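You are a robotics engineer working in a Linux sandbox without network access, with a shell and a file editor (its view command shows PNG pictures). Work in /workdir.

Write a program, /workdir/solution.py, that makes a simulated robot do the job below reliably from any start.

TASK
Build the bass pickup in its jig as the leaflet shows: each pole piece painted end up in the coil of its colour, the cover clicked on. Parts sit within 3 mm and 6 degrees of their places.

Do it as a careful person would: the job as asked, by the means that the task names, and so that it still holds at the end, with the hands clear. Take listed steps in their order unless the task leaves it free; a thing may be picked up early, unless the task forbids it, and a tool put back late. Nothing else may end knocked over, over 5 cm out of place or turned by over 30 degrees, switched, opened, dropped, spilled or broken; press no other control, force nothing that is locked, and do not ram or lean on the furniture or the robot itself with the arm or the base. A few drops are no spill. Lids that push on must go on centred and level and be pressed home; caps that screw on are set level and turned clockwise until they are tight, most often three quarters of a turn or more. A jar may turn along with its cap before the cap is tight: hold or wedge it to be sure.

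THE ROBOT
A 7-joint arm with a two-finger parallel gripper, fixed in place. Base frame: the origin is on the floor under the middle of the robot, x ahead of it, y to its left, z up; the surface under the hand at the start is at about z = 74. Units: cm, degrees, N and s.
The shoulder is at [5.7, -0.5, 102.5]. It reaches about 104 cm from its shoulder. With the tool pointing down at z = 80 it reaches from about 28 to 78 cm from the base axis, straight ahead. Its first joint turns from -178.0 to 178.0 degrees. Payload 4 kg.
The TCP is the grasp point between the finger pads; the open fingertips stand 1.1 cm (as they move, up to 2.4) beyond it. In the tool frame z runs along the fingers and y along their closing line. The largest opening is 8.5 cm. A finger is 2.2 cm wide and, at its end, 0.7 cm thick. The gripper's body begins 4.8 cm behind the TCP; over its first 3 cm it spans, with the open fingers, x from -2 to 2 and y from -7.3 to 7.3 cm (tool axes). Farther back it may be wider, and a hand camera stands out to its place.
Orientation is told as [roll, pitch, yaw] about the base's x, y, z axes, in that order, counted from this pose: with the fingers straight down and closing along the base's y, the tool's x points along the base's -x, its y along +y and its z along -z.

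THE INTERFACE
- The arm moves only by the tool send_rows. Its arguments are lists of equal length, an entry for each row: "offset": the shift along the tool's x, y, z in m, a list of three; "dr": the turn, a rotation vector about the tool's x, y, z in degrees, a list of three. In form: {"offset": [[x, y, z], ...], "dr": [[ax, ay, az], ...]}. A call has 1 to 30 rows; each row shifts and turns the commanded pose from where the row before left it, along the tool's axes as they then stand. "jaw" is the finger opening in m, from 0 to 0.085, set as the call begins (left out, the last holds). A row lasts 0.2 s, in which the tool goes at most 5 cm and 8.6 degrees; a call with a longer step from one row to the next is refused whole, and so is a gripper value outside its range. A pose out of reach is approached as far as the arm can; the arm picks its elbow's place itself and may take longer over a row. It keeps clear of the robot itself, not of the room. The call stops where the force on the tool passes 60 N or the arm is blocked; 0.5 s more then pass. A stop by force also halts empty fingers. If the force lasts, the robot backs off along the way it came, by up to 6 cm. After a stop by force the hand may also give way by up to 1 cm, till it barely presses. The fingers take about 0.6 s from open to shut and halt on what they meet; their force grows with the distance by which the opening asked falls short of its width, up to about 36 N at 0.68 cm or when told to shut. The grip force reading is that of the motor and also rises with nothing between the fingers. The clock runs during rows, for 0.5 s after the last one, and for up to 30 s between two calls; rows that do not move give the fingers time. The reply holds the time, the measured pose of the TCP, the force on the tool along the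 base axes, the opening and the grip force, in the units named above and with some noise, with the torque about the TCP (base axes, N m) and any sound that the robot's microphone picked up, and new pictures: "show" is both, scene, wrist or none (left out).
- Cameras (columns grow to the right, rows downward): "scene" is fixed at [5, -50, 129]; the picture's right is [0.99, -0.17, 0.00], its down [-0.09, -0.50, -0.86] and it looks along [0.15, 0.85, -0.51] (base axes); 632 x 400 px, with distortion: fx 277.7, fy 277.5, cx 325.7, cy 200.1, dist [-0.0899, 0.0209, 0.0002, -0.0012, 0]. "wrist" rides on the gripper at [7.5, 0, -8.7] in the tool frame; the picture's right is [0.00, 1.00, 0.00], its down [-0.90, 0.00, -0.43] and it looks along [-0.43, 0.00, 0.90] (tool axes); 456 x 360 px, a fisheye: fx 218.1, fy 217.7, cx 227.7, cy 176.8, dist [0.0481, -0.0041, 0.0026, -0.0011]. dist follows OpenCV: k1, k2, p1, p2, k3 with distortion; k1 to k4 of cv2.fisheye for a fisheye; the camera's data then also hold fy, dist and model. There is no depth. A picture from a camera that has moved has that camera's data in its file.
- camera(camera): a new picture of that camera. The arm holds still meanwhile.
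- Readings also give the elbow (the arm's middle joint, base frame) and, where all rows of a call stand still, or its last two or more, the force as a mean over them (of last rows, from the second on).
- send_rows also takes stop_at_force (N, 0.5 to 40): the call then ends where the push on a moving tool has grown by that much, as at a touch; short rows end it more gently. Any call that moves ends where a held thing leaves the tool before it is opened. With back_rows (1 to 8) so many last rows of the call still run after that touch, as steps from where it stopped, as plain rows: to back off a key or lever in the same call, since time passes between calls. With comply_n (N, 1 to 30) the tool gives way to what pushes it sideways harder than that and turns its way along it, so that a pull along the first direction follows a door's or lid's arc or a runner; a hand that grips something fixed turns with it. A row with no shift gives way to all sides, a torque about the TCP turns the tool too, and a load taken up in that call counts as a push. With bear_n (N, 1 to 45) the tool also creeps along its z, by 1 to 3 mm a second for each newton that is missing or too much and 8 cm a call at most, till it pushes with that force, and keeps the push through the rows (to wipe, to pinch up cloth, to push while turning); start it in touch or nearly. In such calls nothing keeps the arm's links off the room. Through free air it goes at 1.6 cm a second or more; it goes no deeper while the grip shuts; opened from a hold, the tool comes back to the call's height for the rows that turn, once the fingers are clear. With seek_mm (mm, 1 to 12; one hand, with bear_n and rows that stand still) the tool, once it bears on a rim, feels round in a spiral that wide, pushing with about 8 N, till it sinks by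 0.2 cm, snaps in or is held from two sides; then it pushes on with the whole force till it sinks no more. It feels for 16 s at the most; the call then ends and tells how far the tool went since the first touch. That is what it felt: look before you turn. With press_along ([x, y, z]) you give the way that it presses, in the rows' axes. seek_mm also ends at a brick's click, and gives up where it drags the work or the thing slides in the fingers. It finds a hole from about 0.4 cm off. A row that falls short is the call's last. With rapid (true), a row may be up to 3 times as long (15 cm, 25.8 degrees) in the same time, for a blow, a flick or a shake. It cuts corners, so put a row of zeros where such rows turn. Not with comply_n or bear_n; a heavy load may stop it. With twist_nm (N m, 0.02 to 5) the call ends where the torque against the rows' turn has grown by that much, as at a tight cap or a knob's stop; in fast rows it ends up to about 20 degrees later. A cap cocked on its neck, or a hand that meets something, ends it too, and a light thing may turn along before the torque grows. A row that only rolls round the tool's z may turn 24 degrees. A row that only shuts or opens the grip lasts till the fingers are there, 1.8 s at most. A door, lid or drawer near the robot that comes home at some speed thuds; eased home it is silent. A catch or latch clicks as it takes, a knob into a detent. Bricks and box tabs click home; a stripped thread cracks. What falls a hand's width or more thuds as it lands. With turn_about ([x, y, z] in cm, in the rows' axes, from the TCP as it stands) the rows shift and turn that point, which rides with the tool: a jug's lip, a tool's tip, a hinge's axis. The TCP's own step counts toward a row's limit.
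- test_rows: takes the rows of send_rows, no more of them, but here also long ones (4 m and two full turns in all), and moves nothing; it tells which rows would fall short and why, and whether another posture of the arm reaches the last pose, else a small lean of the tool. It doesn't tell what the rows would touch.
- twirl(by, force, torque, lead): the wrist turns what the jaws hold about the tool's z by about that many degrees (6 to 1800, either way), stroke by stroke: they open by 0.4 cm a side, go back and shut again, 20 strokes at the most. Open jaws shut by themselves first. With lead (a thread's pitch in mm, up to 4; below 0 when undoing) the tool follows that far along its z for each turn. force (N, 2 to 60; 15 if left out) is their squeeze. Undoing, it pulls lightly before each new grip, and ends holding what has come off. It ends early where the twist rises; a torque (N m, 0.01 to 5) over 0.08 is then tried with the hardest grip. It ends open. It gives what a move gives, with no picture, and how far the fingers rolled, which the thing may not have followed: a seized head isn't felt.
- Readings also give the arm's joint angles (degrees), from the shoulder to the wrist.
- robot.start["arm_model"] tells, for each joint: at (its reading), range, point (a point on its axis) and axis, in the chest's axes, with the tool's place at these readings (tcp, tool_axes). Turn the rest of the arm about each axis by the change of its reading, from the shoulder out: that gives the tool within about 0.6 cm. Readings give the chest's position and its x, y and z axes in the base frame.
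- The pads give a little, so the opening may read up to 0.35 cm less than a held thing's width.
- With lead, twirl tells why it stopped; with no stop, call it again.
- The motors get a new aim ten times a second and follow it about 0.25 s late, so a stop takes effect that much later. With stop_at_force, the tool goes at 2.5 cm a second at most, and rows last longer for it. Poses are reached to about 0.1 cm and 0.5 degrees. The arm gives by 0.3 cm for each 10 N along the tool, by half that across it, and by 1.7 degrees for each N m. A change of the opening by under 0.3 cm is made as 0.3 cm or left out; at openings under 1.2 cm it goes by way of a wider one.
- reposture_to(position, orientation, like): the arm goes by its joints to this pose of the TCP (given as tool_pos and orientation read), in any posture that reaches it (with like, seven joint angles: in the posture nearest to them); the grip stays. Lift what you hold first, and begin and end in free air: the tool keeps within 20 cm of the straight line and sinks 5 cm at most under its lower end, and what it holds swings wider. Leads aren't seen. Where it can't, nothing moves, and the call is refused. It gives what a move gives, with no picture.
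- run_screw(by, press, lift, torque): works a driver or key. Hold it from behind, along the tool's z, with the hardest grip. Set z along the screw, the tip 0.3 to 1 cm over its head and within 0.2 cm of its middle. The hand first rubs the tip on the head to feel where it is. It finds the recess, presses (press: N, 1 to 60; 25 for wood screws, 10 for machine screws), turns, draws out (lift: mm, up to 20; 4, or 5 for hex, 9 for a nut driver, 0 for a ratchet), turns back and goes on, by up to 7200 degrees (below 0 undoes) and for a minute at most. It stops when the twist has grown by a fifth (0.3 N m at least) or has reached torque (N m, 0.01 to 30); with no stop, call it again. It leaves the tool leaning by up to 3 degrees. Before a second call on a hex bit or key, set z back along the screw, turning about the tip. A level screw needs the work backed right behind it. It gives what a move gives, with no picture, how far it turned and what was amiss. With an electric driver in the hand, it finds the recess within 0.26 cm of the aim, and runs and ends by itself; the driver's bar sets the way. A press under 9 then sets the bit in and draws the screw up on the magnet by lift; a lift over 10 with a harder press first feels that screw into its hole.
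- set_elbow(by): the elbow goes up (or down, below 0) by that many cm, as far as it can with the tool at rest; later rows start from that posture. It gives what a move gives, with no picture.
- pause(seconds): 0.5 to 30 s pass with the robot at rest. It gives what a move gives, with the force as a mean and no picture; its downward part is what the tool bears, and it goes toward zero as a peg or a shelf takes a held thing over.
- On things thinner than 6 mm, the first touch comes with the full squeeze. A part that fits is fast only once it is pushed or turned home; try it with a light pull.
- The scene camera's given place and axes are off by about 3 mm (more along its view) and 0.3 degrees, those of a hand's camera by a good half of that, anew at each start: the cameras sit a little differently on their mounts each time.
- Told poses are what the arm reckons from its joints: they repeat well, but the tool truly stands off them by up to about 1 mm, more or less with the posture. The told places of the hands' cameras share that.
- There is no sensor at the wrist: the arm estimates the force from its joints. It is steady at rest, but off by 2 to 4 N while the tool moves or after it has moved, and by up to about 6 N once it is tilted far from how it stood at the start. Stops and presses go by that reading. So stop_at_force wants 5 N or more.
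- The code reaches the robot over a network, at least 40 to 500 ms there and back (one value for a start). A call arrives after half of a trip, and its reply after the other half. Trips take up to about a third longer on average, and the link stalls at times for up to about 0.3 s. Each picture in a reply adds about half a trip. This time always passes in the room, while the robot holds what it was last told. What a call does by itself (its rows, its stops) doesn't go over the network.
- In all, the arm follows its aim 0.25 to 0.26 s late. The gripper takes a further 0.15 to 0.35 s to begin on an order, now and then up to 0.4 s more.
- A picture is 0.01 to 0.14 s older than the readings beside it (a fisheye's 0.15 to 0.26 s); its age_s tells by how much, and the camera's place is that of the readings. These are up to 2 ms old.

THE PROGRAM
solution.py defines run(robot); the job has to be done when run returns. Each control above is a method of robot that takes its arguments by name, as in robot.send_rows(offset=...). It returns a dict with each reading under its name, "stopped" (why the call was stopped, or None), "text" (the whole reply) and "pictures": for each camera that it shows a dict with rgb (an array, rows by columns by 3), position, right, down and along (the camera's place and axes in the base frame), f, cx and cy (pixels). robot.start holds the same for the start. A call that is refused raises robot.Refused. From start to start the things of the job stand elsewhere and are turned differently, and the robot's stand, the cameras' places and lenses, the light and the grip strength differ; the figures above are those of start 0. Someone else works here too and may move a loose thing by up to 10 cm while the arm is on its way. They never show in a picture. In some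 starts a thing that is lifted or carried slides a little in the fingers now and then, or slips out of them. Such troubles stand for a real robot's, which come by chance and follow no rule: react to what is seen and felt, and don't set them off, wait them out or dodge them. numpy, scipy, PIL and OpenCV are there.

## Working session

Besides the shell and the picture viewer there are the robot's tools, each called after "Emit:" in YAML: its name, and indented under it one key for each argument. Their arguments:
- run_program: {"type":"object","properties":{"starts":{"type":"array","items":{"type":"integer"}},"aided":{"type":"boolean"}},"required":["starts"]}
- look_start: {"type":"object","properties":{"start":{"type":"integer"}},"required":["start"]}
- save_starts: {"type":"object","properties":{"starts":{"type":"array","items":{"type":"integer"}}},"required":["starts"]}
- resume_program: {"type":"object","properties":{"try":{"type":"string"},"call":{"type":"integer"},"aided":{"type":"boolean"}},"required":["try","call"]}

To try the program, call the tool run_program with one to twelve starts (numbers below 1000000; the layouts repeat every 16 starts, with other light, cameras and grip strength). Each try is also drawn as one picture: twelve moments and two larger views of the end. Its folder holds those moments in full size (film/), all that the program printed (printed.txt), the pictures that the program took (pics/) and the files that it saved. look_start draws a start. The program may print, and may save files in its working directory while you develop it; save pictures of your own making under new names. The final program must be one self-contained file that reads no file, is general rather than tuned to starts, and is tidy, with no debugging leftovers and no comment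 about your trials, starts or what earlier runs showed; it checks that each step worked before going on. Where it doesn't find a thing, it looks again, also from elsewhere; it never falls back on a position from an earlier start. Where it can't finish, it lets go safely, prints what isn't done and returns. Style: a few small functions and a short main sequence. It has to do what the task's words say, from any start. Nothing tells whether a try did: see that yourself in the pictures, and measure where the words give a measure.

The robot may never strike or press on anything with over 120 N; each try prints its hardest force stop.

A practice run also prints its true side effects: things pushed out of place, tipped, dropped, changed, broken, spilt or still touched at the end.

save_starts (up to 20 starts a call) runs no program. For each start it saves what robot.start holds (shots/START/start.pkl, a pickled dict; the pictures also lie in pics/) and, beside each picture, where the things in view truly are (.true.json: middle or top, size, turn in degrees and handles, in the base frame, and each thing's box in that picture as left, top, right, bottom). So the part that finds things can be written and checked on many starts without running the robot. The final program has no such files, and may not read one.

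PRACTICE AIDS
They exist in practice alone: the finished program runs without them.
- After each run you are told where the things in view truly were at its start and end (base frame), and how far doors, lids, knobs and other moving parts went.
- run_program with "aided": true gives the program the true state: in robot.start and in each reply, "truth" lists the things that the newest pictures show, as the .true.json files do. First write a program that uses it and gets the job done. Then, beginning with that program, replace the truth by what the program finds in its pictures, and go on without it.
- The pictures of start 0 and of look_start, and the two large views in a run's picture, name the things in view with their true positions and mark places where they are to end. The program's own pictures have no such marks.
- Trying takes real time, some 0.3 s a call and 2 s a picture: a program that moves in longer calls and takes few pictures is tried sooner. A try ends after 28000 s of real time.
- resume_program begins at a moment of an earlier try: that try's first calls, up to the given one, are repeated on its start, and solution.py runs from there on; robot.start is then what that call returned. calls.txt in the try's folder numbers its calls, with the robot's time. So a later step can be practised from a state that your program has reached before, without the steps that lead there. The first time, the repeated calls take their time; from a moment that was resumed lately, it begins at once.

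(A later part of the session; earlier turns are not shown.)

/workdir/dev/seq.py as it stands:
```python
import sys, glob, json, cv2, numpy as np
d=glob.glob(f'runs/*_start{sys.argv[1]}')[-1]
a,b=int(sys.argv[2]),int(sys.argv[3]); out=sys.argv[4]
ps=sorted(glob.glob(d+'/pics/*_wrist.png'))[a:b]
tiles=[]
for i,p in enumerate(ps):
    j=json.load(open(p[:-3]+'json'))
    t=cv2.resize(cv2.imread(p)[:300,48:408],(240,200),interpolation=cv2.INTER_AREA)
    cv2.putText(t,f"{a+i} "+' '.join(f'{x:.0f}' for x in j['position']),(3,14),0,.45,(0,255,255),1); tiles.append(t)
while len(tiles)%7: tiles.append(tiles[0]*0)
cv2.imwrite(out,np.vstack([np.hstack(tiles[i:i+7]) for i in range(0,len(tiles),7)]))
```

View /tmp/ends.png

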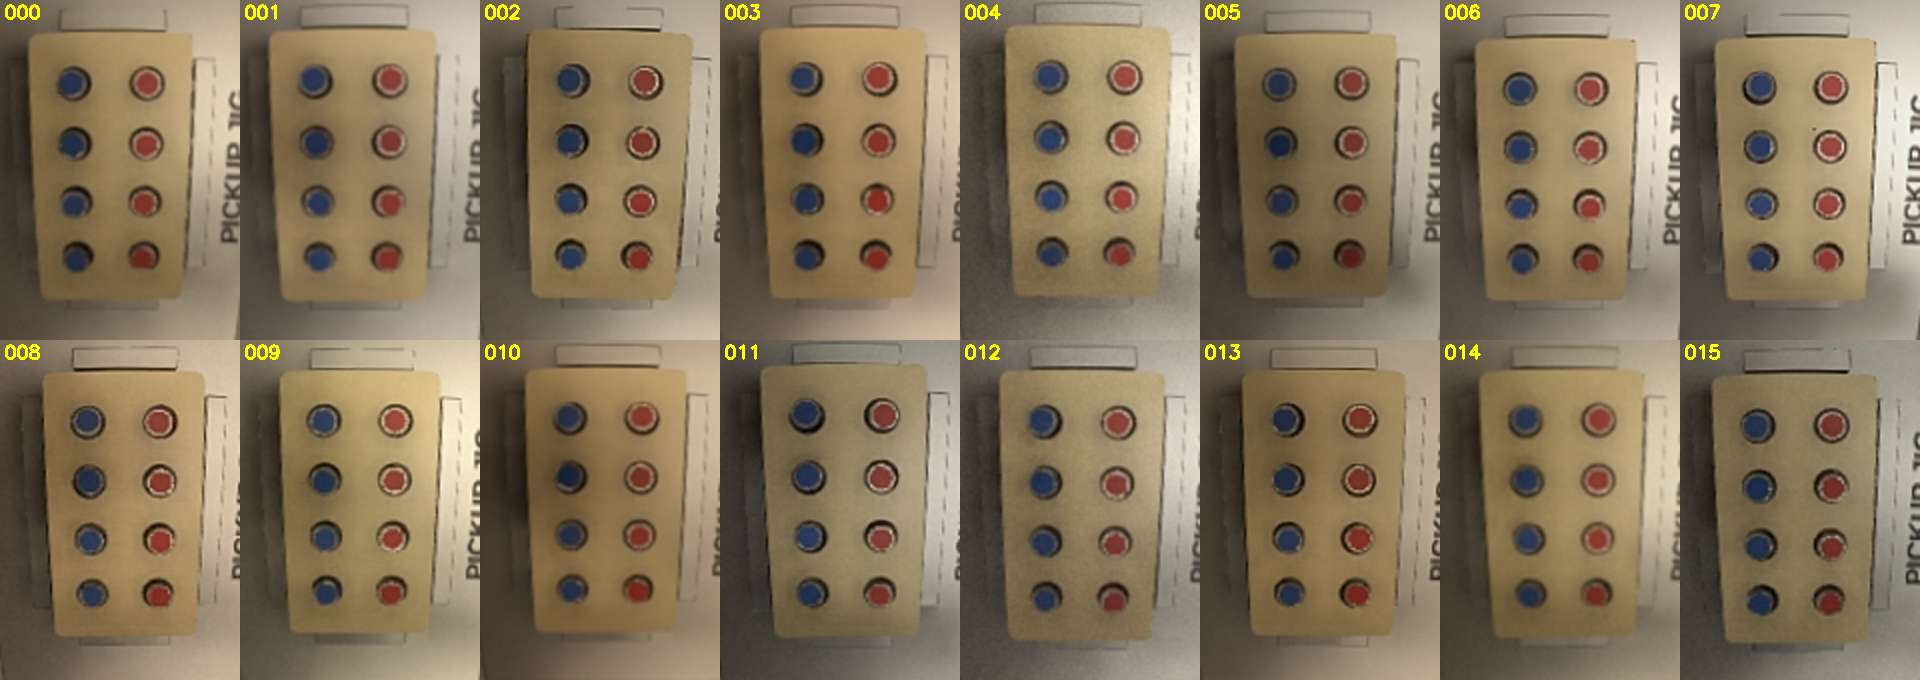

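```bash
cd /workdir; cat solution.py
```

```text
"""Build a bass pickup in its jig: two coils, eight pole pieces, the cover.

Lengths are in cm and angles in degrees. A pose is a 4 x 4 matrix. A part's frame lies in the
middle of its top face, with x along the part and z up.
"""
from collections import namedtuple
from itertools import islice, product
from operator import itemgetter

import cv2
import numpy as np
from numpy.linalg import inv, norm
from scipy.ndimage import gaussian_filter1d, map_coordinates
from scipy.optimize import least_squares
from scipy.spatial.transform import Rotation

# tone: weights of red, green and blue under which the top face is brighter than what adjoins it.
# Of several sets of weights, the one that gives the least counts. border: the rim that lacks this tone.
Part = namedtuple('Part', 'name size corner holes tone border', defaults=((), None, 0))
RED, BLUE, CREAM, BRASS = (1, -1.5, .5), (0, -1, 1), (.3, 1, -.7), (.5, .5, -1)
COPPER = ((1, -1.2, 0), (0, 1, -1))
POLE_X, PIN_X, ROW_Y = (-2.88, -.96, .96, 2.88), (-1.92, 1.92), 1.135
POLE_WIDTH, POLE_LENGTH = .96, 2.1
POLE = Part('pole', (POLE_WIDTH, POLE_WIDTH, POLE_LENGTH), POLE_WIDTH / 2)
COIL_HOLES = (*((x, 0, .465) for x in POLE_X), *((x, 0, .175) for x in PIN_X))
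BLUE_COIL = Part('blue coil', (8.2, 2.12, 1.4), .5, COIL_HOLES, BLUE)
RED_COIL = Part('red coil', (8.2, 2.12, 1.4), .5, COIL_HOLES, RED)
WINDING = Part('fallen coil', (8.2, 1.4, 2.12), .1, (), COPPER, .2)
COVER = Part('cover', (9.1, 5.1, 1.7), .4, tuple(product(POLE_X, (-ROW_Y, ROW_Y), [.52])), CREAM)
PLATE = Part('base plate', (9.5, 5.52, .3), .1, (), BRASS)
RACK = Part('pole rack', (17, 12, 1.5), .1, (), BRASS)
RACK_HOLES = tuple(product((-6, -2, 2, 6), (-3, 3), [.58]))
# The blocks that make up the rack, and the plate with its jig, and their places in these things' frames.
BLOCKS = {RACK: [(Part('block', (15.6, 10), 0, RACK_HOLES), (0, 0, 0)), (RACK, (0, 0, -.75))],
          PLATE: [(PLATE, (0, 0, 0)), (Part('jig', (16, 11), 0), (0, 0, -.3)),
                  *((Part('long wall', (6.7, .8), 0), (0, y, .4)) for y in (-3.2, 3.2)),
                  *((Part('short wall', (.8, 3), 0), (x, 0, .4)) for x in (-5.2, 5.2))]}
GRIP_DEPTH = {BLUE_COIL: .6, RED_COIL: .55, WINDING: .9, COVER: .9}

TABLE = 74.
HEIGHTS = {PLATE: 2.9, RACK: 1.5, BLUE_COIL: 2.1, RED_COIL: 2.1, COVER: 2.4}  # of the top faces over the table
RACK_TOP = TABLE + 2.9
CLEAR = TABLE + 9.3
HOVER = 2.5
SURVEYS = [((57, 0), (57, 25), (57, -25)), ((47, -35), (47, -12), (47, 12)), ((63, 35), (63, 12), (63, -12), (63, -35))]
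TRIES = 8
TOOL_DOWN = np.diag([-1., 1., -1.])


# Geometry

def frame(place=(0, 0, 0), turn=(0, 0, 0)):
    """The pose with this origin and this rotation vector or matrix."""
    pose = np.eye(4)
    pose[:3, :3] = turn if np.ndim(turn) == 2 else Rotation.from_rotvec(turn, degrees=True).as_matrix()
    pose[:3, 3] = place
    return pose


def apply(pose, points):
    return np.asarray(points, float) @ pose[:3, :3].T + pose[:3, 3]


def unit(vectors):
    return vectors / (norm(vectors, axis=-1, keepdims=True) + 1e-9)


def grid(half, step):
    ticks = np.arange(-half, half + step / 2, step)
    return np.stack(np.broadcast_arrays(ticks[:, None], ticks, 0.), -1)


def turn_of(pose):
    return Rotation.from_matrix(pose[:3, :3]).as_rotvec(degrees=True)


def hand(place, yaw, lean=(0, 0)):
    """The tool pointing down, turned by yaw and leaning toward the base's (x, y)."""
    return frame(place, (lean[1], -lean[0], 0)) @ frame(turn=(0, 0, yaw)) @ frame(turn=TOOL_DOWN)


def tool_pose(reply):
    turn = Rotation.from_euler('xyz', reply['orientation'], degrees=True).as_matrix()
    return frame(reply['tool_pos'], turn @ TOOL_DOWN)


def tip_depth(opening):
    """How far the fingertips stand beyond the TCP; the fingers swing on parallel links."""
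    return np.sqrt(5.715 ** 2 - (opening / 2 - .6) ** 2) - 3.275


def finger_boxes(opening):
    """The x, y and z spans, in the tool frame, of each finger's pad, backing and linkage."""
    tip, side = tip_depth(opening), opening / 2
    one = [((-1.1, 1.1), (side, side + .7), (tip - 3.8, tip)),
           ((-.9, .9), (side, side + 1.3), (tip - 3.8, tip - .8)),
           ((-1.6, 1.6), (side, side + 3.3), (-6, tip - 4.1))]
    return [(x, (sign * y[0], sign * y[1]), z) for x, y, z in one for sign in (1, -1)]


def face_depth(part, x, y, bored=False):
    """How far these points lie inside the outline of the part's top face and, if bored, outside its holes."""
    a, b = abs(x) - part.size[0] / 2 + part.corner, abs(y) - part.size[1] / 2 + part.corner
    depth = part.corner - np.hypot(np.maximum(a, 0), np.maximum(b, 0)) - np.minimum(np.maximum(a, b), 0)
    for u, v, radius in part.holes * bored:
        depth = np.minimum(depth, np.hypot(x - u, y - v) - radius)
    return depth


def depth_in(solids, points, bored=False):
    """How deep points lie in the bench or in solids, which are (part, pose) pairs."""
    depths = TABLE - points[..., 2]
    for part, pose in solids:
        x, y, z = np.moveaxis(apply(inv(pose), points), -1, 0)
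        depths = np.maximum(depths, np.minimum(face_depth(part, x, y, bored), -z))
    return depths


def pole_span(cosine):
    """How wide a pole is in a direction that has this cosine with its axis."""
    return POLE_LENGTH * abs(cosine) + POLE_WIDTH * np.sqrt(max(1 - cosine ** 2, 0))


def pole_axes(axes, sight):
    """For each pole, three directions: across it, away from the eye, and along it away from the eye."""
    across = unit(np.cross(axes, sight))
    return np.stack([across, np.cross(across, axes), axes * np.where((axes * sight).sum(1) < 0, -1, 1)[:, None]], 1)


def pole_skin(turns, lengths):
    """Points on a pole's side, in the directions of pole_axes."""
    turns, lengths = np.broadcast_arrays(np.radians(turns), lengths)
    return np.stack([np.cos(turns), np.sin(turns), lengths], -1).reshape(-1, 3) * POLE.size / 2


def rims(part):
    """Points on the edges of the top face, and the directions in which they leave that face."""
    x, y = np.array(part.size[:2]) / 2 - part.border
    if part is PLATE:  # the jig's walls mirror the plate everywhere but at its corners
        xs, ys = x - np.linspace(.15, .55, 5), y - np.linspace(.15, .65, 5)
    else:
        xs, ys = np.arange(.15, x - part.corner, .3), np.arange(.1, y - part.corner, .2)
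    found = [(a * u, b * y, 0, 0, b, 0) for u, a, b in product(xs, (1, -1), (1, -1))]
    found += [(a * x, b * v, 0, a, 0, 0) for v, a, b in product(ys, (1, -1), (1, -1))]
    for u, v, radius in part.holes:
        for turn in np.linspace(0, 2 * np.pi, 20 if radius > .3 else 8, endpoint=False):
            found.append((u + radius * np.cos(turn), v + radius * np.sin(turn), 0, -np.cos(turn), -np.sin(turn), 0))
    return np.hsplit(np.array(found), 2)


# Seeing

class Shot:
    """A picture of the hand camera, with the table's colour made a neutral 1."""

    def __init__(self, reply, white, mount):
        self.lens = reply['pictures']['wrist']
        self.rgb = (self.lens['rgb'] / white).astype(np.float32)
        self.told = frame(self.lens['position'], np.column_stack([self.lens[k] for k in ('right', 'down', 'along')]))
        self.camera = self.told @ mount
        self.tool = tool_pose(reply)
        rows, columns = np.indices(self.rgb.shape[:2])
        self.free = np.float32((np.hypot(columns - self.lens['cx'], rows - self.lens['cy']) < 1.05 * self.lens['f'])
                               & (rows < self.lens['cy'] + .57 * self.lens['f']))
        for box in finger_boxes(reply['width']):
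            corners = self.project(apply(self.tool, list(product(*box))))
            cv2.fillConvexPoly(self.free, cv2.convexHull(np.int32(corners.round())), 0)

    def project(self, points, camera=None):
        seen = apply(inv(self.camera if camera is None else camera), points)
        radius = np.hypot(seen[..., 0], seen[..., 1]) + 1e-9
        angle = np.arctan2(radius, seen[..., 2])
        scale = angle * np.polyval([*self.lens['dist'][3::-1], 1], angle ** 2) / radius
        return seen[..., :2] * scale[..., None] * (self.lens['f'], self.lens['fy']) + (self.lens['cx'], self.lens['cy'])

    def sees(self, pixels):
        return map_coordinates(self.free, pixels[..., ::-1].T, order=1).T > .99

    def colours(self, points):
        return cv2.remap(self.rgb, np.float32(self.project(points)), None, cv2.INTER_LINEAR)

    def toned(self, tone):
        return self.rgb if tone is None else (self.rgb @ np.float32(tone).reshape(-1, 3).T).min(-1)

    def flatten(self, tone, plane, half, step):
        """A tone as it lies on a plane: values, where they are seen, and their places on the plane."""
        places = grid(half, step)
        pixels = self.project(apply(plane, places))
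        return cv2.remap(self.toned(tone), np.float32(pixels), None, cv2.INTER_LINEAR), self.sees(pixels), places

    def edges(self, tone, points, outward, up, reach):
        """Where the tone falls most steeply near each point: pixels, normals and steepness."""
        pixels = self.project(points)
        along = self.project(points + .01 * np.cross(up, outward)) - pixels
        normals = along[:, ::-1] * (1, -1) / norm(along, axis=1)[:, None]
        normals *= np.sign(((self.project(points + .01 * outward) - pixels) * normals).sum(1))[:, None]
        steps = np.arange(-reach - 1, reach + 1.1, .25)
        line = pixels[:, None] + steps[:, None] * normals[:, None]
        profile = map_coordinates(self.toned(tone), line[..., ::-1].T, order=3, mode='nearest').T
        fall = -4 * gaussian_filter1d(profile, 2.5, order=1, mode='nearest')
        peak = 4 + fall[:, 4:-4].argmax(1)
        a, b, c = (fall[np.arange(len(peak)), peak + k] for k in (-1, 0, 1))
        between = np.clip((a - c) / np.minimum(a - 2 * b + c, -1e-9), -2, 2) / 8
        found = pixels + (steps[peak] + between)[:, None] * normals
        return found, normals, b * (b >= np.maximum(a, c)), self.sees(pixels) & self.sees(found)


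def matches(shot, part, plane, reach, yaws=range(0, 180, 5)):
    """How well the part's top face matches the picture at places on a plane, and at which yaw."""
    margin = 0 if part is COVER else .4 + part.size[1] / 8
    step = min(part.size[1] / 10, .4)
    span = round((np.hypot(*part.size[:2]) / 2 + margin) / step)
    tone, seen, places = shot.flatten(part.tone, plane, reach + span * step, step)
    tone = np.float32(np.maximum(tone, 0) * seen)
    x, y = np.mgrid[-span:span + 1, -span:span + 1] * step
    scores = []
    for yaw in np.radians(yaws):
        u, v = x * np.cos(yaw) + y * np.sin(yaw), y * np.cos(yaw) - x * np.sin(yaw)
        window = np.float32(face_depth(part, u, v) - part.border > -margin)
        window /= window.sum()
        model = np.clip((face_depth(part, u, v, bored=True) - part.border) / step / 2 + .5, 0, 1)
        model -= (model * window).sum()
        model /= np.sqrt((model ** 2 * window).sum())
        match, mean, square = (cv2.matchTemplate(a, np.float32(b), cv2.TM_CCORR)
                               for a, b in ((tone, model * window), (tone, window), (tone ** 2, window)))
        scores.append(match / np.sqrt(np.maximum(square - mean ** 2, 0) + .05 ** 2))
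    return np.max(scores, 0), places[span:-span, span:-span], np.array(yaws)[np.argmax(scores, 0)]


def search(shot, part, plane, reach, limit=np.inf, **options):
    """The part's likeliest pose on a plane, short of x = limit, and its score from 0 to 1."""
    scores, places, yaws = matches(shot, part, plane, reach, **options)
    scores[apply(plane, places)[..., 0] > limit] = 0
    best = np.unravel_index(scores.argmax(), scores.shape)
    return plane @ frame(places[best], (0, 0, yaws[best])), scores[best]


def fit(shots, part, guess, spread):
    """The pose that lays the part's edges on those seen, and the share of them that agree.

    spread tells how far the guess may be off: along and about the part's x, y and z.
    """
    points, outward = rims(part)
    change = np.zeros(6)

    def pose(change):
        return guess @ frame(change[:3] * spread[:3], change[3:] * spread[3:])

    def misses(change):
        placed = apply(pose(change), points)
        return np.concatenate([((shot.project(placed) - found) * normals).sum(1)
                               for shot, (found, normals, _, _) in zip(shots, edges)])

    for reach in (4, 3, 2, 2):
        now = pose(change)
        edges = [shot.edges(part.tone, apply(now, points), outward @ now[:3, :3].T, now[:3, 2], reach)
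                 for shot in shots]
        steep, seen = (np.concatenate([edge[k] for edge in edges]) for k in (2, 3))
        weights = seen * np.clip(steep / .04, 0, 1)
        change = least_squares(lambda c: np.r_[weights * np.arctan(misses(c) * 2 / reach) * reach, c], change).x
    agree = (abs(misses(change)) < .8) & (weights > .3)
    return pose(change), agree.sum() / max(seen.sum(), len(seen) / 2)


def best_fit(shots, part, guesses, spread):
    """The best fit from these guesses, or from a hole farther to either side, where a part looks much alike."""
    pose = max((fit(shots, part, guess, spread) for guess in guesses), key=itemgetter(1))[0]
    return max((fit(shots, part, pose @ frame((x, 0, 0)), spread) for x in (0, *PIN_X)), key=itemgetter(1))


def paint(shot, tone, point):
    """Above 0 where the point shows red or blue paint, as the tone asks; below 0 for bare metal."""
    colour = shot.colours(point[None, None])[0, 0]
    return colour[np.argmax(tone)] / (colour.sum() + .01) - .4


def dots(shot, tone, plane, reach):
    """The middles of the painted pole ends that show on a plane."""
    values, seen, places = shot.flatten(tone, plane, reach + .8, .05)
    smooth = cv2.GaussianBlur(values, (0, 0), 2)
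    peaks = (smooth == cv2.dilate(smooth, np.ones((25, 25)))) & (smooth > .04)
    radius = np.hypot(*np.mgrid[-16:17, -16:17]) * .05
    found = []
    for row, column in np.argwhere(peaks[16:-16, 16:-16]):
        near = np.s_[row:row + 33, column:column + 33]
        around = smooth[near][(radius > .7) & (radius < .8)]
        peak, ground = smooth[near][16, 16], np.median(around)
        if peak - ground > .08 and around.max() < .6 * peak + .4 * ground and seen[near][radius < .5].all():
            weights = np.clip((values[near] - ground) / (peak - ground) - .4, 0, .3) * (radius < .7)
            if 70 < (weights > 0).sum() < 400:
                found.append(np.tensordot(weights, places[near], 2) / weights.sum())
    return [dot for dot in apply(plane, np.reshape(found, (-1, 3))) if paint(shot, tone, dot) > 0]


def shows_end(shot, coil, top):
    """Whether the coil's colour shows at this place about as strongly as round it, as it does not in an empty hole."""
    values, _, places = shot.flatten(coil.tone, frame(top), .9, .05)
    return values[norm(places, axis=-1) < .18].mean() > .6 * np.percentile(values, 75)


def difference(before, after, plane):
    """Where on a plane two pictures from one spot differ (above 0), agree (below 0) or do not show it (0)."""
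< truncated lines 303-659 >
...+ arm.doubt('drag', path[-1]))

    ways = [apply(frame(turn=(0, 0, yaw)), (far, 0, 0)) for yaw, far in product(range(0, 360, 45), (2.5, 6))]
    way = min(ways, key=cost)
    tool = best_grip(arm, presses(arm, part, pose), solids)[1]
    if tool is None:
        raise Unfinished(f'the {part.name} is out of reach')
    arm.tried['drag'].append(frame(way) @ pose)
    if not arm.travel(raised(tool, 1.5), jaw=0, rest=1):
        arm.move(raised(tool, -.5), step=.1, stop_at_force=5)
        arm.move(frame(way) @ arm.aim, step=.3, bear_n=8, press_along=(-arm.aim[2, :3]).tolist())
        arm.move(raised(arm.aim, HOVER), step=1)


def squared(held):
    """The pose in the tool frame that a part takes when the jaws close on its sides."""
    along, across = unit(held[:3, 0] * (1, 0, 1)), (0, np.sign(held[1, 1]), 0)
    return frame(held[:3, 3] * (1, 0, 1), np.column_stack([along, across, np.cross(along, across)]))


def pick_loose(arm, part, pose, solids):
    """Take up a coil or the cover, the deeper the more grips have shut on nothing.

    Gives its pose in the tool frame, or None if it is not held.
    """
    cost, tool, opening = best_grip(arm, side_grips(part, pose), solids)
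    if cost + arm.doubt('pick', pose) > 20:
        return drag(arm, part, pose, solids)
    arm.tried['pick'].append(pose)
    shot = arm.look(tool @ frame((0, 0, -HOVER)), opening)
    now, share = best_fit([shot], part, [pose], (.3, .3, .05, 1, 1, 2))
    unmoved = share > .6 and norm((now - pose)[:3, 3]) < 1
    tool = now @ inv(pose) @ tool @ frame((0, 0, .2 * min(arm.empty_grips, 2)))
    if unmoved and close_on(arm, tool, part.size[1] - .4, part.size[1] + .22):
        return squared(inv(arm.pose) @ now)
    return None


def insert(arm, held, seat, entry, release):
    """Lower a held part into its seat, feeling for the way in if it catches.

    entry and release are the heights over the seat at which it can catch and at which it can be let go.
    """
    tool = seat @ inv(held)
    arm.move(raised(tool, entry + .35), step=1, rest=1)
    if arm.move(raised(tool, release), step=.06, stop_at_force=5) and arm.pose[2, 3] > tool[2, 3] + release + .15:
        arm.move(arm.aim, rest=2, bear_n=5, seek_mm=4)
    height = arm.pose[2, 3] - tool[2, 3]
    if height < release - .15:
        arm.move(raised(arm.aim, release - height), step=.2)
    return height < release + .2


def carry_in(arm, places, part, held, entry):
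    """Bring a held coil or cover to its seat and let go. Tells whether it is then seen to sit there."""
    seat, solids = seat_of(places, part), solids_in(places, part)
    seat = seat @ frame(turn=(0, 0, 0 if (seat @ inv(held))[1, 0] < 0 else 180))
    arm.move(arm.aim @ frame((0, 0, -HOVER)), step=1)
    for _ in range(3):
        shot = arm.look(raised(seat, entry + 1.2) @ inv(held)) if arm.holds(part) else None
        if not arm.holds(part):
            break
        guesses = [shot.tool @ held, search(shot, part, shot.tool @ held, 1.5, yaws=[0])[0]]
        guesses = [guess @ frame(turn=(0, pitch, 0)) for guess, pitch in product(guesses, (0, -4, 4))]
        pose, share = best_fit([shot], part, guesses, (.4, .2, .4, 1.5, 6, 2))
        if share > .5:
            held = inv(shot.tool) @ pose
        heights = (height for height in np.arange(.35, entry, .05)
                   if intrusion(raised(seat, height) @ inv(held), arm.opening, solids) < 0)
        if insert(arm, held, seat, entry, next(heights, entry)):
            break
    places[part], kept = arm.pose @ held, arm.holds(part)
    let_go(arm)
    return kept and inspect(arm, places, part)


def inspect(arm, places, part):
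    """Whether a coil or the cover is seen to sit in its seat."""
    seat = seat_of(places, part)
    shot = arm.view(seat[:3, 3], 90, 5.5, 5.5)
    pose, share = fit([shot], part, search(shot, part, seat, 1.5)[0], (.3, .3, .5, 3, 5, 3))
    if share > .5:
        places[part] = pose
    return share > .5 and is_seated(places, part)


def let_go(arm):
    arm.jaws(min(arm.opening + .9, 8.5))
    arm.move(arm.aim @ frame((0, 0, -2)), step=1)


def set_down(arm, tool):
    """Put what is held down on the bench, with the tool at this pose."""
    if not (arm.move(raised(arm.aim, HOVER), step=1) or arm.travel(raised(tool, .7), rest=1)):
        arm.move(tool, step=.1, stop_at_force=5)
    let_go(arm)


def spare_spot(places):
    return np.r_[places[PLATE][:2, 3] + (-13.5, 10.5), TABLE]


def right_coil(arm, places, coil):
    """Take a coil that lies on its side to the spare spot, and let it tip onto its flange there."""
    held = pick_loose(arm, WINDING, side_of(places[coil]), solids_in(places, coil))
    if held is not None:
        places[coil] = frame(spare_spot(places) + (0, 0, 1.8))
        tipped = [places[coil] @ frame(turn=(0, 0, yaw)) @ frame(turn=(42, 0, 0)) for yaw in (0, 180)]
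        tool = min((side_of(pose) @ inv(held) for pose in tipped), key=lambda tool: abs(yaw_and_lean(tool)[0] - 180))
        set_down(arm, raised(tool, max(intrusion(tool, arm.opening + .9, []) + .1, 0)))


# Poles that go astray

def watch(arm, places):
    """Pictures of the bench round the jig and the rack, always from the same spots."""
    spots = ((-1, 0), (-1, 11), (-1, 22), (-14, 22), (-14, 11), (-14, 0))
    return [arm.look(hand((*places[PLATE][:2, 3] + spot, TABLE + 14), 180, (20, 0)), 8.5) for spot in spots]


def changed_spots(arm, places, before, tops):
    """The places where something small has appeared since the pictures before, poles with these tops aside."""
    after = watch(arm, places)
    for shot, top, down in product(after, tops, (0, .4, .8, 1.3)):
        if down < 1 or top[2] < RACK_TOP + .5:
            cv2.circle(shot.free, np.int32(shot.project(top - (0, 0, down)).round()).tolist(), 6, 0, -1)
    votes, spots = [], []
    for height in (.5, 1.1, 2, 2.6, 3.1, 3.8, 4.8, 5.4):
        plane = frame((*places[PLATE][:2, 3] + (0, 8), TABLE + height))
        change = sum(difference(old, new, plane) for old, new in zip(before, after))
        spots.append(apply(plane, grid(24, .15)))
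        small = cv2.GaussianBlur(change, (0, 0), 2.7) - np.maximum(cv2.GaussianBlur(change, (0, 0), 13), 0)
        votes.append(small * (depth_in(solids_in(places), spots[-1]) < -.3))
    votes, spots = np.ravel(votes), np.reshape(spots, (-1, 3))
    while votes.max() > .6:
        spot = spots[votes.argmax()]
        yield spot
        votes[norm((spots - spot)[:, :2], axis=1) < 2] = 0


def measure_pole(arm, places, coil, guess):
    """The middle of a pole near this place and its axis toward the painted end, or None."""
    solids = solids_in(places)
    shots = [arm.view(guess, yaw, ahead) for yaw, ahead in ((90, -2), (180, 4), (180, 12), (270, -2))]
    sights = [guess + (0, 0, .5) + np.linspace(.05, .4, 12)[:, None] * (shot.camera[:3, 3] - guess) for shot in shots]
    shots = [shot for shot, sight in zip(shots, sights) if depth_in(solids, sight).max() < 0] or shots
    middle, axis, score = fit_pole(shots, guess, solids)

    def painted(way):
        end = middle + way * POLE_LENGTH / 2
        return sum(paint(shot, coil.tone, end) for shot in shots if unit(shot.camera[:3, 3] - end) @ way > .3)

    return (middle, max(axis, -axis, key=painted)) if score > .4 else None


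def move_pole(arm, places, middle, axis, tops):
    """Bring a stray pole to the spare spot; if it is there, turn it a quarter turn toward upright."""
    there = norm((middle - spare_spot(places))[:2]) < 3
    level = frame(middle, (0, 0, np.degrees(np.arctan2(-axis[0], axis[1]))))
    if there and abs(axis[1]) > .97:
        level[2, 3] = TABLE + POLE_WIDTH / 2
        tool = level @ hand((0, .5, -.33), 90, (0, -55)) @ frame((1.1, 0, -tip_depth(POLE_WIDTH)))
        opening, turn = 2.2, 90
    elif there and axis[2] < -.8:
        level = frame(middle)
        tool, opening, turn = level @ hand((0, 0, .3 + tip_depth(POLE_WIDTH)), 90), 2.2, -55
    else:
        others = [top for top in tops if all(norm((top - spot)[:2]) > .8 for spot in (middle, *arm.emptied))]
        solids = solids_in(places) + [(POLE, frame(top)) for top in others]
        (_, tool, opening), turn = best_grip(arm, pole_grips(middle, axis, others), solids), 0
        if tool is None:
            raise Unfinished('a pole has rolled out of reach')
    carries = [frame(spare_spot(places), (0, 0, yaw)) @ frame(turn=(turn, 0, 0)) @ inv(level) for yaw in (0, 180)]
    handy_yaw = yaw_and_lean(tool)[0] if turn else 180
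    carry = min(carries, key=lambda carry: abs(yaw_and_lean(carry @ tool)[0] - handy_yaw))
    goal = raised(carry @ tool, pole_span(carry[2, :3] @ axis) / 2 + .05)
    arm.travel(raised(tool, HOVER), jaw=opening / 100, rest=1)
    if close_on(arm, tool, .6, opening):
        set_down(arm, raised(goal, max(intrusion(goal, opening, []) + .1, 0)))


def stand_up(arm, places, coil, before, tops):
    """Find a stray pole and stand it on the spare spot, painted end up. Gives its top, or None."""
    for _ in range(TRIES):
        found = (measure_pole(arm, places, coil, spot) for spot in islice(changed_spots(arm, places, before, tops), 4))
        middle, axis = next(filter(None, found), (None, None))
        if middle is None:
            break
        if norm((middle - spare_spot(places))[:2]) < 3 and axis[2] > .9:
            return np.r_[middle[:2], TABLE + POLE_LENGTH]
        move_pole(arm, places, middle, axis, tops)
    return None


# The steps of the leaflet

def mount_coil(arm, places, coil):
    for _ in range(TRIES):
        pose = locate(arm, places, coil, measure_coil)
        if pose[2, 1] > pose[2, 2]:
            right_coil(arm, places, coil)
            continue
        held = pick_loose(arm, coil, pose, solids_in(places, coil))
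        if held is not None and carry_in(arm, places, coil, held, 1.):
            return
    raise Unfinished(f'the {coil.name} does not sit on its pins')


def next_in_rack(arm, places, coil):
    """The top of the nearest pole of the coil's colour in the rack, or None."""
    for spots in ((), SURVEYS[0]):
        if spots:
            overview(arm, places, spots, RACK)
        plane = frame((*places[RACK][:2, 3], RACK_TOP))
        tops = dots(arm.view(plane[:3, 3], 180, 5, 6.5), coil.tone, plane, 8)
        if tops:
            return min(tops, key=itemgetter(0))
    return None


def pick_pole(arm, coil, top):
    """Take up an upright pole. Gives the pose of its top in the tool frame, or None if it was missed."""
    grips = [hand(top - (0, 0, .75), 180, (lean, 0)) @ frame((0, 0, -tip_depth(POLE_WIDTH)))
             for lean in range(0, 30, 2)]
    tool = next((grip for grip in grips if arm.reaches(lifted(grip))), grips[-1])
    tops = dots(arm.look(raised(tool, HOVER), 2.4), coil.tone, frame(top), .6)
    if len(tops) != 1 or not close_on(arm, frame(tops[0] - top) @ tool, .6, 1.4):
        return None
    arm.emptied.append(tops[0])
    held = inv(arm.pose) @ frame(tops[0])
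    held[1, 3] = 0
    return held


def set_pole(arm, places, held, top):
    """Bring a held pole to its hole; if it will not go in, stand it on the spare spot."""
    arm.move(raised(arm.aim, HOVER), step=1)
    seat = frame(top)
    over = raised(seat, 2.4) @ inv(held)
    for _ in range(2):
        if not arm.holds(POLE) or arm.travel(over, rest=1) or insert(arm, held, seat, 1.4, .8):
            return let_go(arm)
    return set_down(arm, frame(spare_spot(places) + (0, 0, POLE_LENGTH)) @ inv(held))


def pole_tops(places, coil):
    """Where the tops of a coil's poles are to end, from the rack's side on."""
    holes = apply(places[coil], [(x, 0, 0) for x in POLE_X])
    return [np.r_[hole[:2], places[PLATE][2, 3] + POLE_LENGTH] for hole in sorted(holes, key=lambda hole: -hole[1])]


def filled_holes(arm, places, coil):
    """The tops of the poles that show in a coil, and those of the poles that it lacks."""
    aslant, above = (arm.view(seat_of(places, coil)[:3, 3], 180, ahead, 5.5) for ahead in (0, 6.5))
    places[coil] = fit([above], coil, seat_of(places, coil), (.2, .2, 0, 0, 0, 2))[0]
    full, empty = [], []
    for top in pole_tops(places, coil):
        (full if shows_end(above, coil, top) and shows_end(aslant, coil, top) else empty).append(top)
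    return full, empty


def fill_coil(arm, places, coil, before, tops):
    """Set poles till each hole of the coil shows one. tops are those of the other poles; gives the new ones."""
    (full, empty), astray = filled_holes(arm, places, coil), False
    for _ in range(len(POLE_X) + TRIES):
        top = stand_up(arm, places, coil, before, tops + full) if astray else None
        top = next_in_rack(arm, places, coil) if top is None else top
        held = None if top is None else pick_pole(arm, coil, top)
        astray = top is None
        if held is not None:
            set_pole(arm, places, held, empty[0])
            count = len(full)
            full, empty = filled_holes(arm, places, coil)
            astray = len(full) <= count
        if not empty:
            return full
    raise Unfinished(f'a pole is missing in the {coil.name}')


def press_cover(arm, places):
    """Push on the cover's long edges, beside the poles, harder and harder. Tells whether it snapped."""
    tool, arm.heard = seat_of(places, COVER) @ hand((0, 0, tip_depth(4.1)), 180), ''
    arm.travel(raised(tool, 1.5), jaw=.041, rest=2)
    arm.move(tool, step=.1, stop_at_force=6)
    for _ in range(22):
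        if 'snap' in arm.heard or arm.reply['ft_force'][2] > 48:
            break
        arm.move(raised(arm.aim, -.2), rest=2)
    arm.move(raised(tool, 2.5), step=.5)
    return 'snap' in arm.heard


def mount_cover(arm, places):
    for _ in range(TRIES):
        held = pick_loose(arm, COVER, locate(arm, places, COVER, measure_loose), solids_in(places, COVER))
        if held is not None and carry_in(arm, places, COVER, held, 1.4):
            if not (press_cover(arm, places) or press_cover(arm, places)):
                print('The cover was pressed home, but no click was heard.')
            if inspect(arm, places, COVER) or 'snap' in arm.heard:
                return
    raise Unfinished('the cover is not on')


def build(arm):
    places = {}
    arm.home()
    locate(arm, places, RACK, measure_rack)
    locate(arm, places, PLATE, measure_plate)
    for coil in (BLUE_COIL, RED_COIL):
        mount_coil(arm, places, coil)
    before = watch(arm, places)
    tops = list(rack_tops(places[RACK]))
    for coil in (BLUE_COIL, RED_COIL):
        tops += fill_coil(arm, places, coil, before, tops)
    mount_cover(arm, places)


def run(robot):
    arm = Arm(robot)
    try:
        build(arm)
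    except (Unfinished, robot.Refused) as trouble:
        print(f'Not finished: {trouble}. The steps from there on are not done.')
        if arm.holds(POLE) and arm.reply['finger_force'] > 10:
            arm.move(raised(arm.aim, TABLE - arm.aim[2, 3]), step=.2, stop_at_force=5)
            let_go(arm)
    arm.move(raised(arm.aim, 8))
```

```bash
cd /workdir; python dev/seq.py 2005 0 56 /tmp/a.png; python dev/seq.py 2005 56 120 /tmp/b.png; python dev/seq.py 2011 20 90 /tmp/c.png; for s in 2000 2001 2005 2011 2012; do d=$(ls -d runs/*_start$s | tail -1); echo $d; ls $d; done; head -30 runs/051_start2005/calls.txt
```

```text
runs/051_start2000
calls.txt
film
film.png
pics
printed.txt
solution.py
runs/051_start2001
calls.txt
film
film.png
pics
printed.txt
solution.py
runs/051_start2005
calls.txt
film
film.png
pics
printed.txt
solution.py
runs/052_start2011
calls.txt
film
film.png
pics
printed.txt
solution.py
runs/052_start2012
calls.txt
film
film.png
pics
printed.txt
solution.py
1 1.3 s send_rows
2 9.1 s reposture_to
3 10.8 s send_rows
4 13.3 s send_rows
5 17.1 s send_rows
6 22.1 s send_rows
7 25.9 s send_rows
8 29.6 s send_rows
9 31.1 s send_rows
10 34.8 s send_rows
11 41.6 s send_rows
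12 45.4 s send_rows
13 47.8 s send_rows
14 49.3 s send_rows
15 54.0 s send_rows
16 55.7 s send_rows
17 58.5 s send_rows
18 60.4 s send_rows
19 61.6 s send_rows
20 62.6 s send_rows
21 64.7 s send_rows
22 65.9 s send_rows
23 68.0 s send_rows
24 69.3 s send_rows
25 73.0 s send_rows
26 75.5 s send_rows
27 77.1 s send_rows
28 81.9 s send_rows
29 83.7 s send_rows
30 86.4 s send_rows
```

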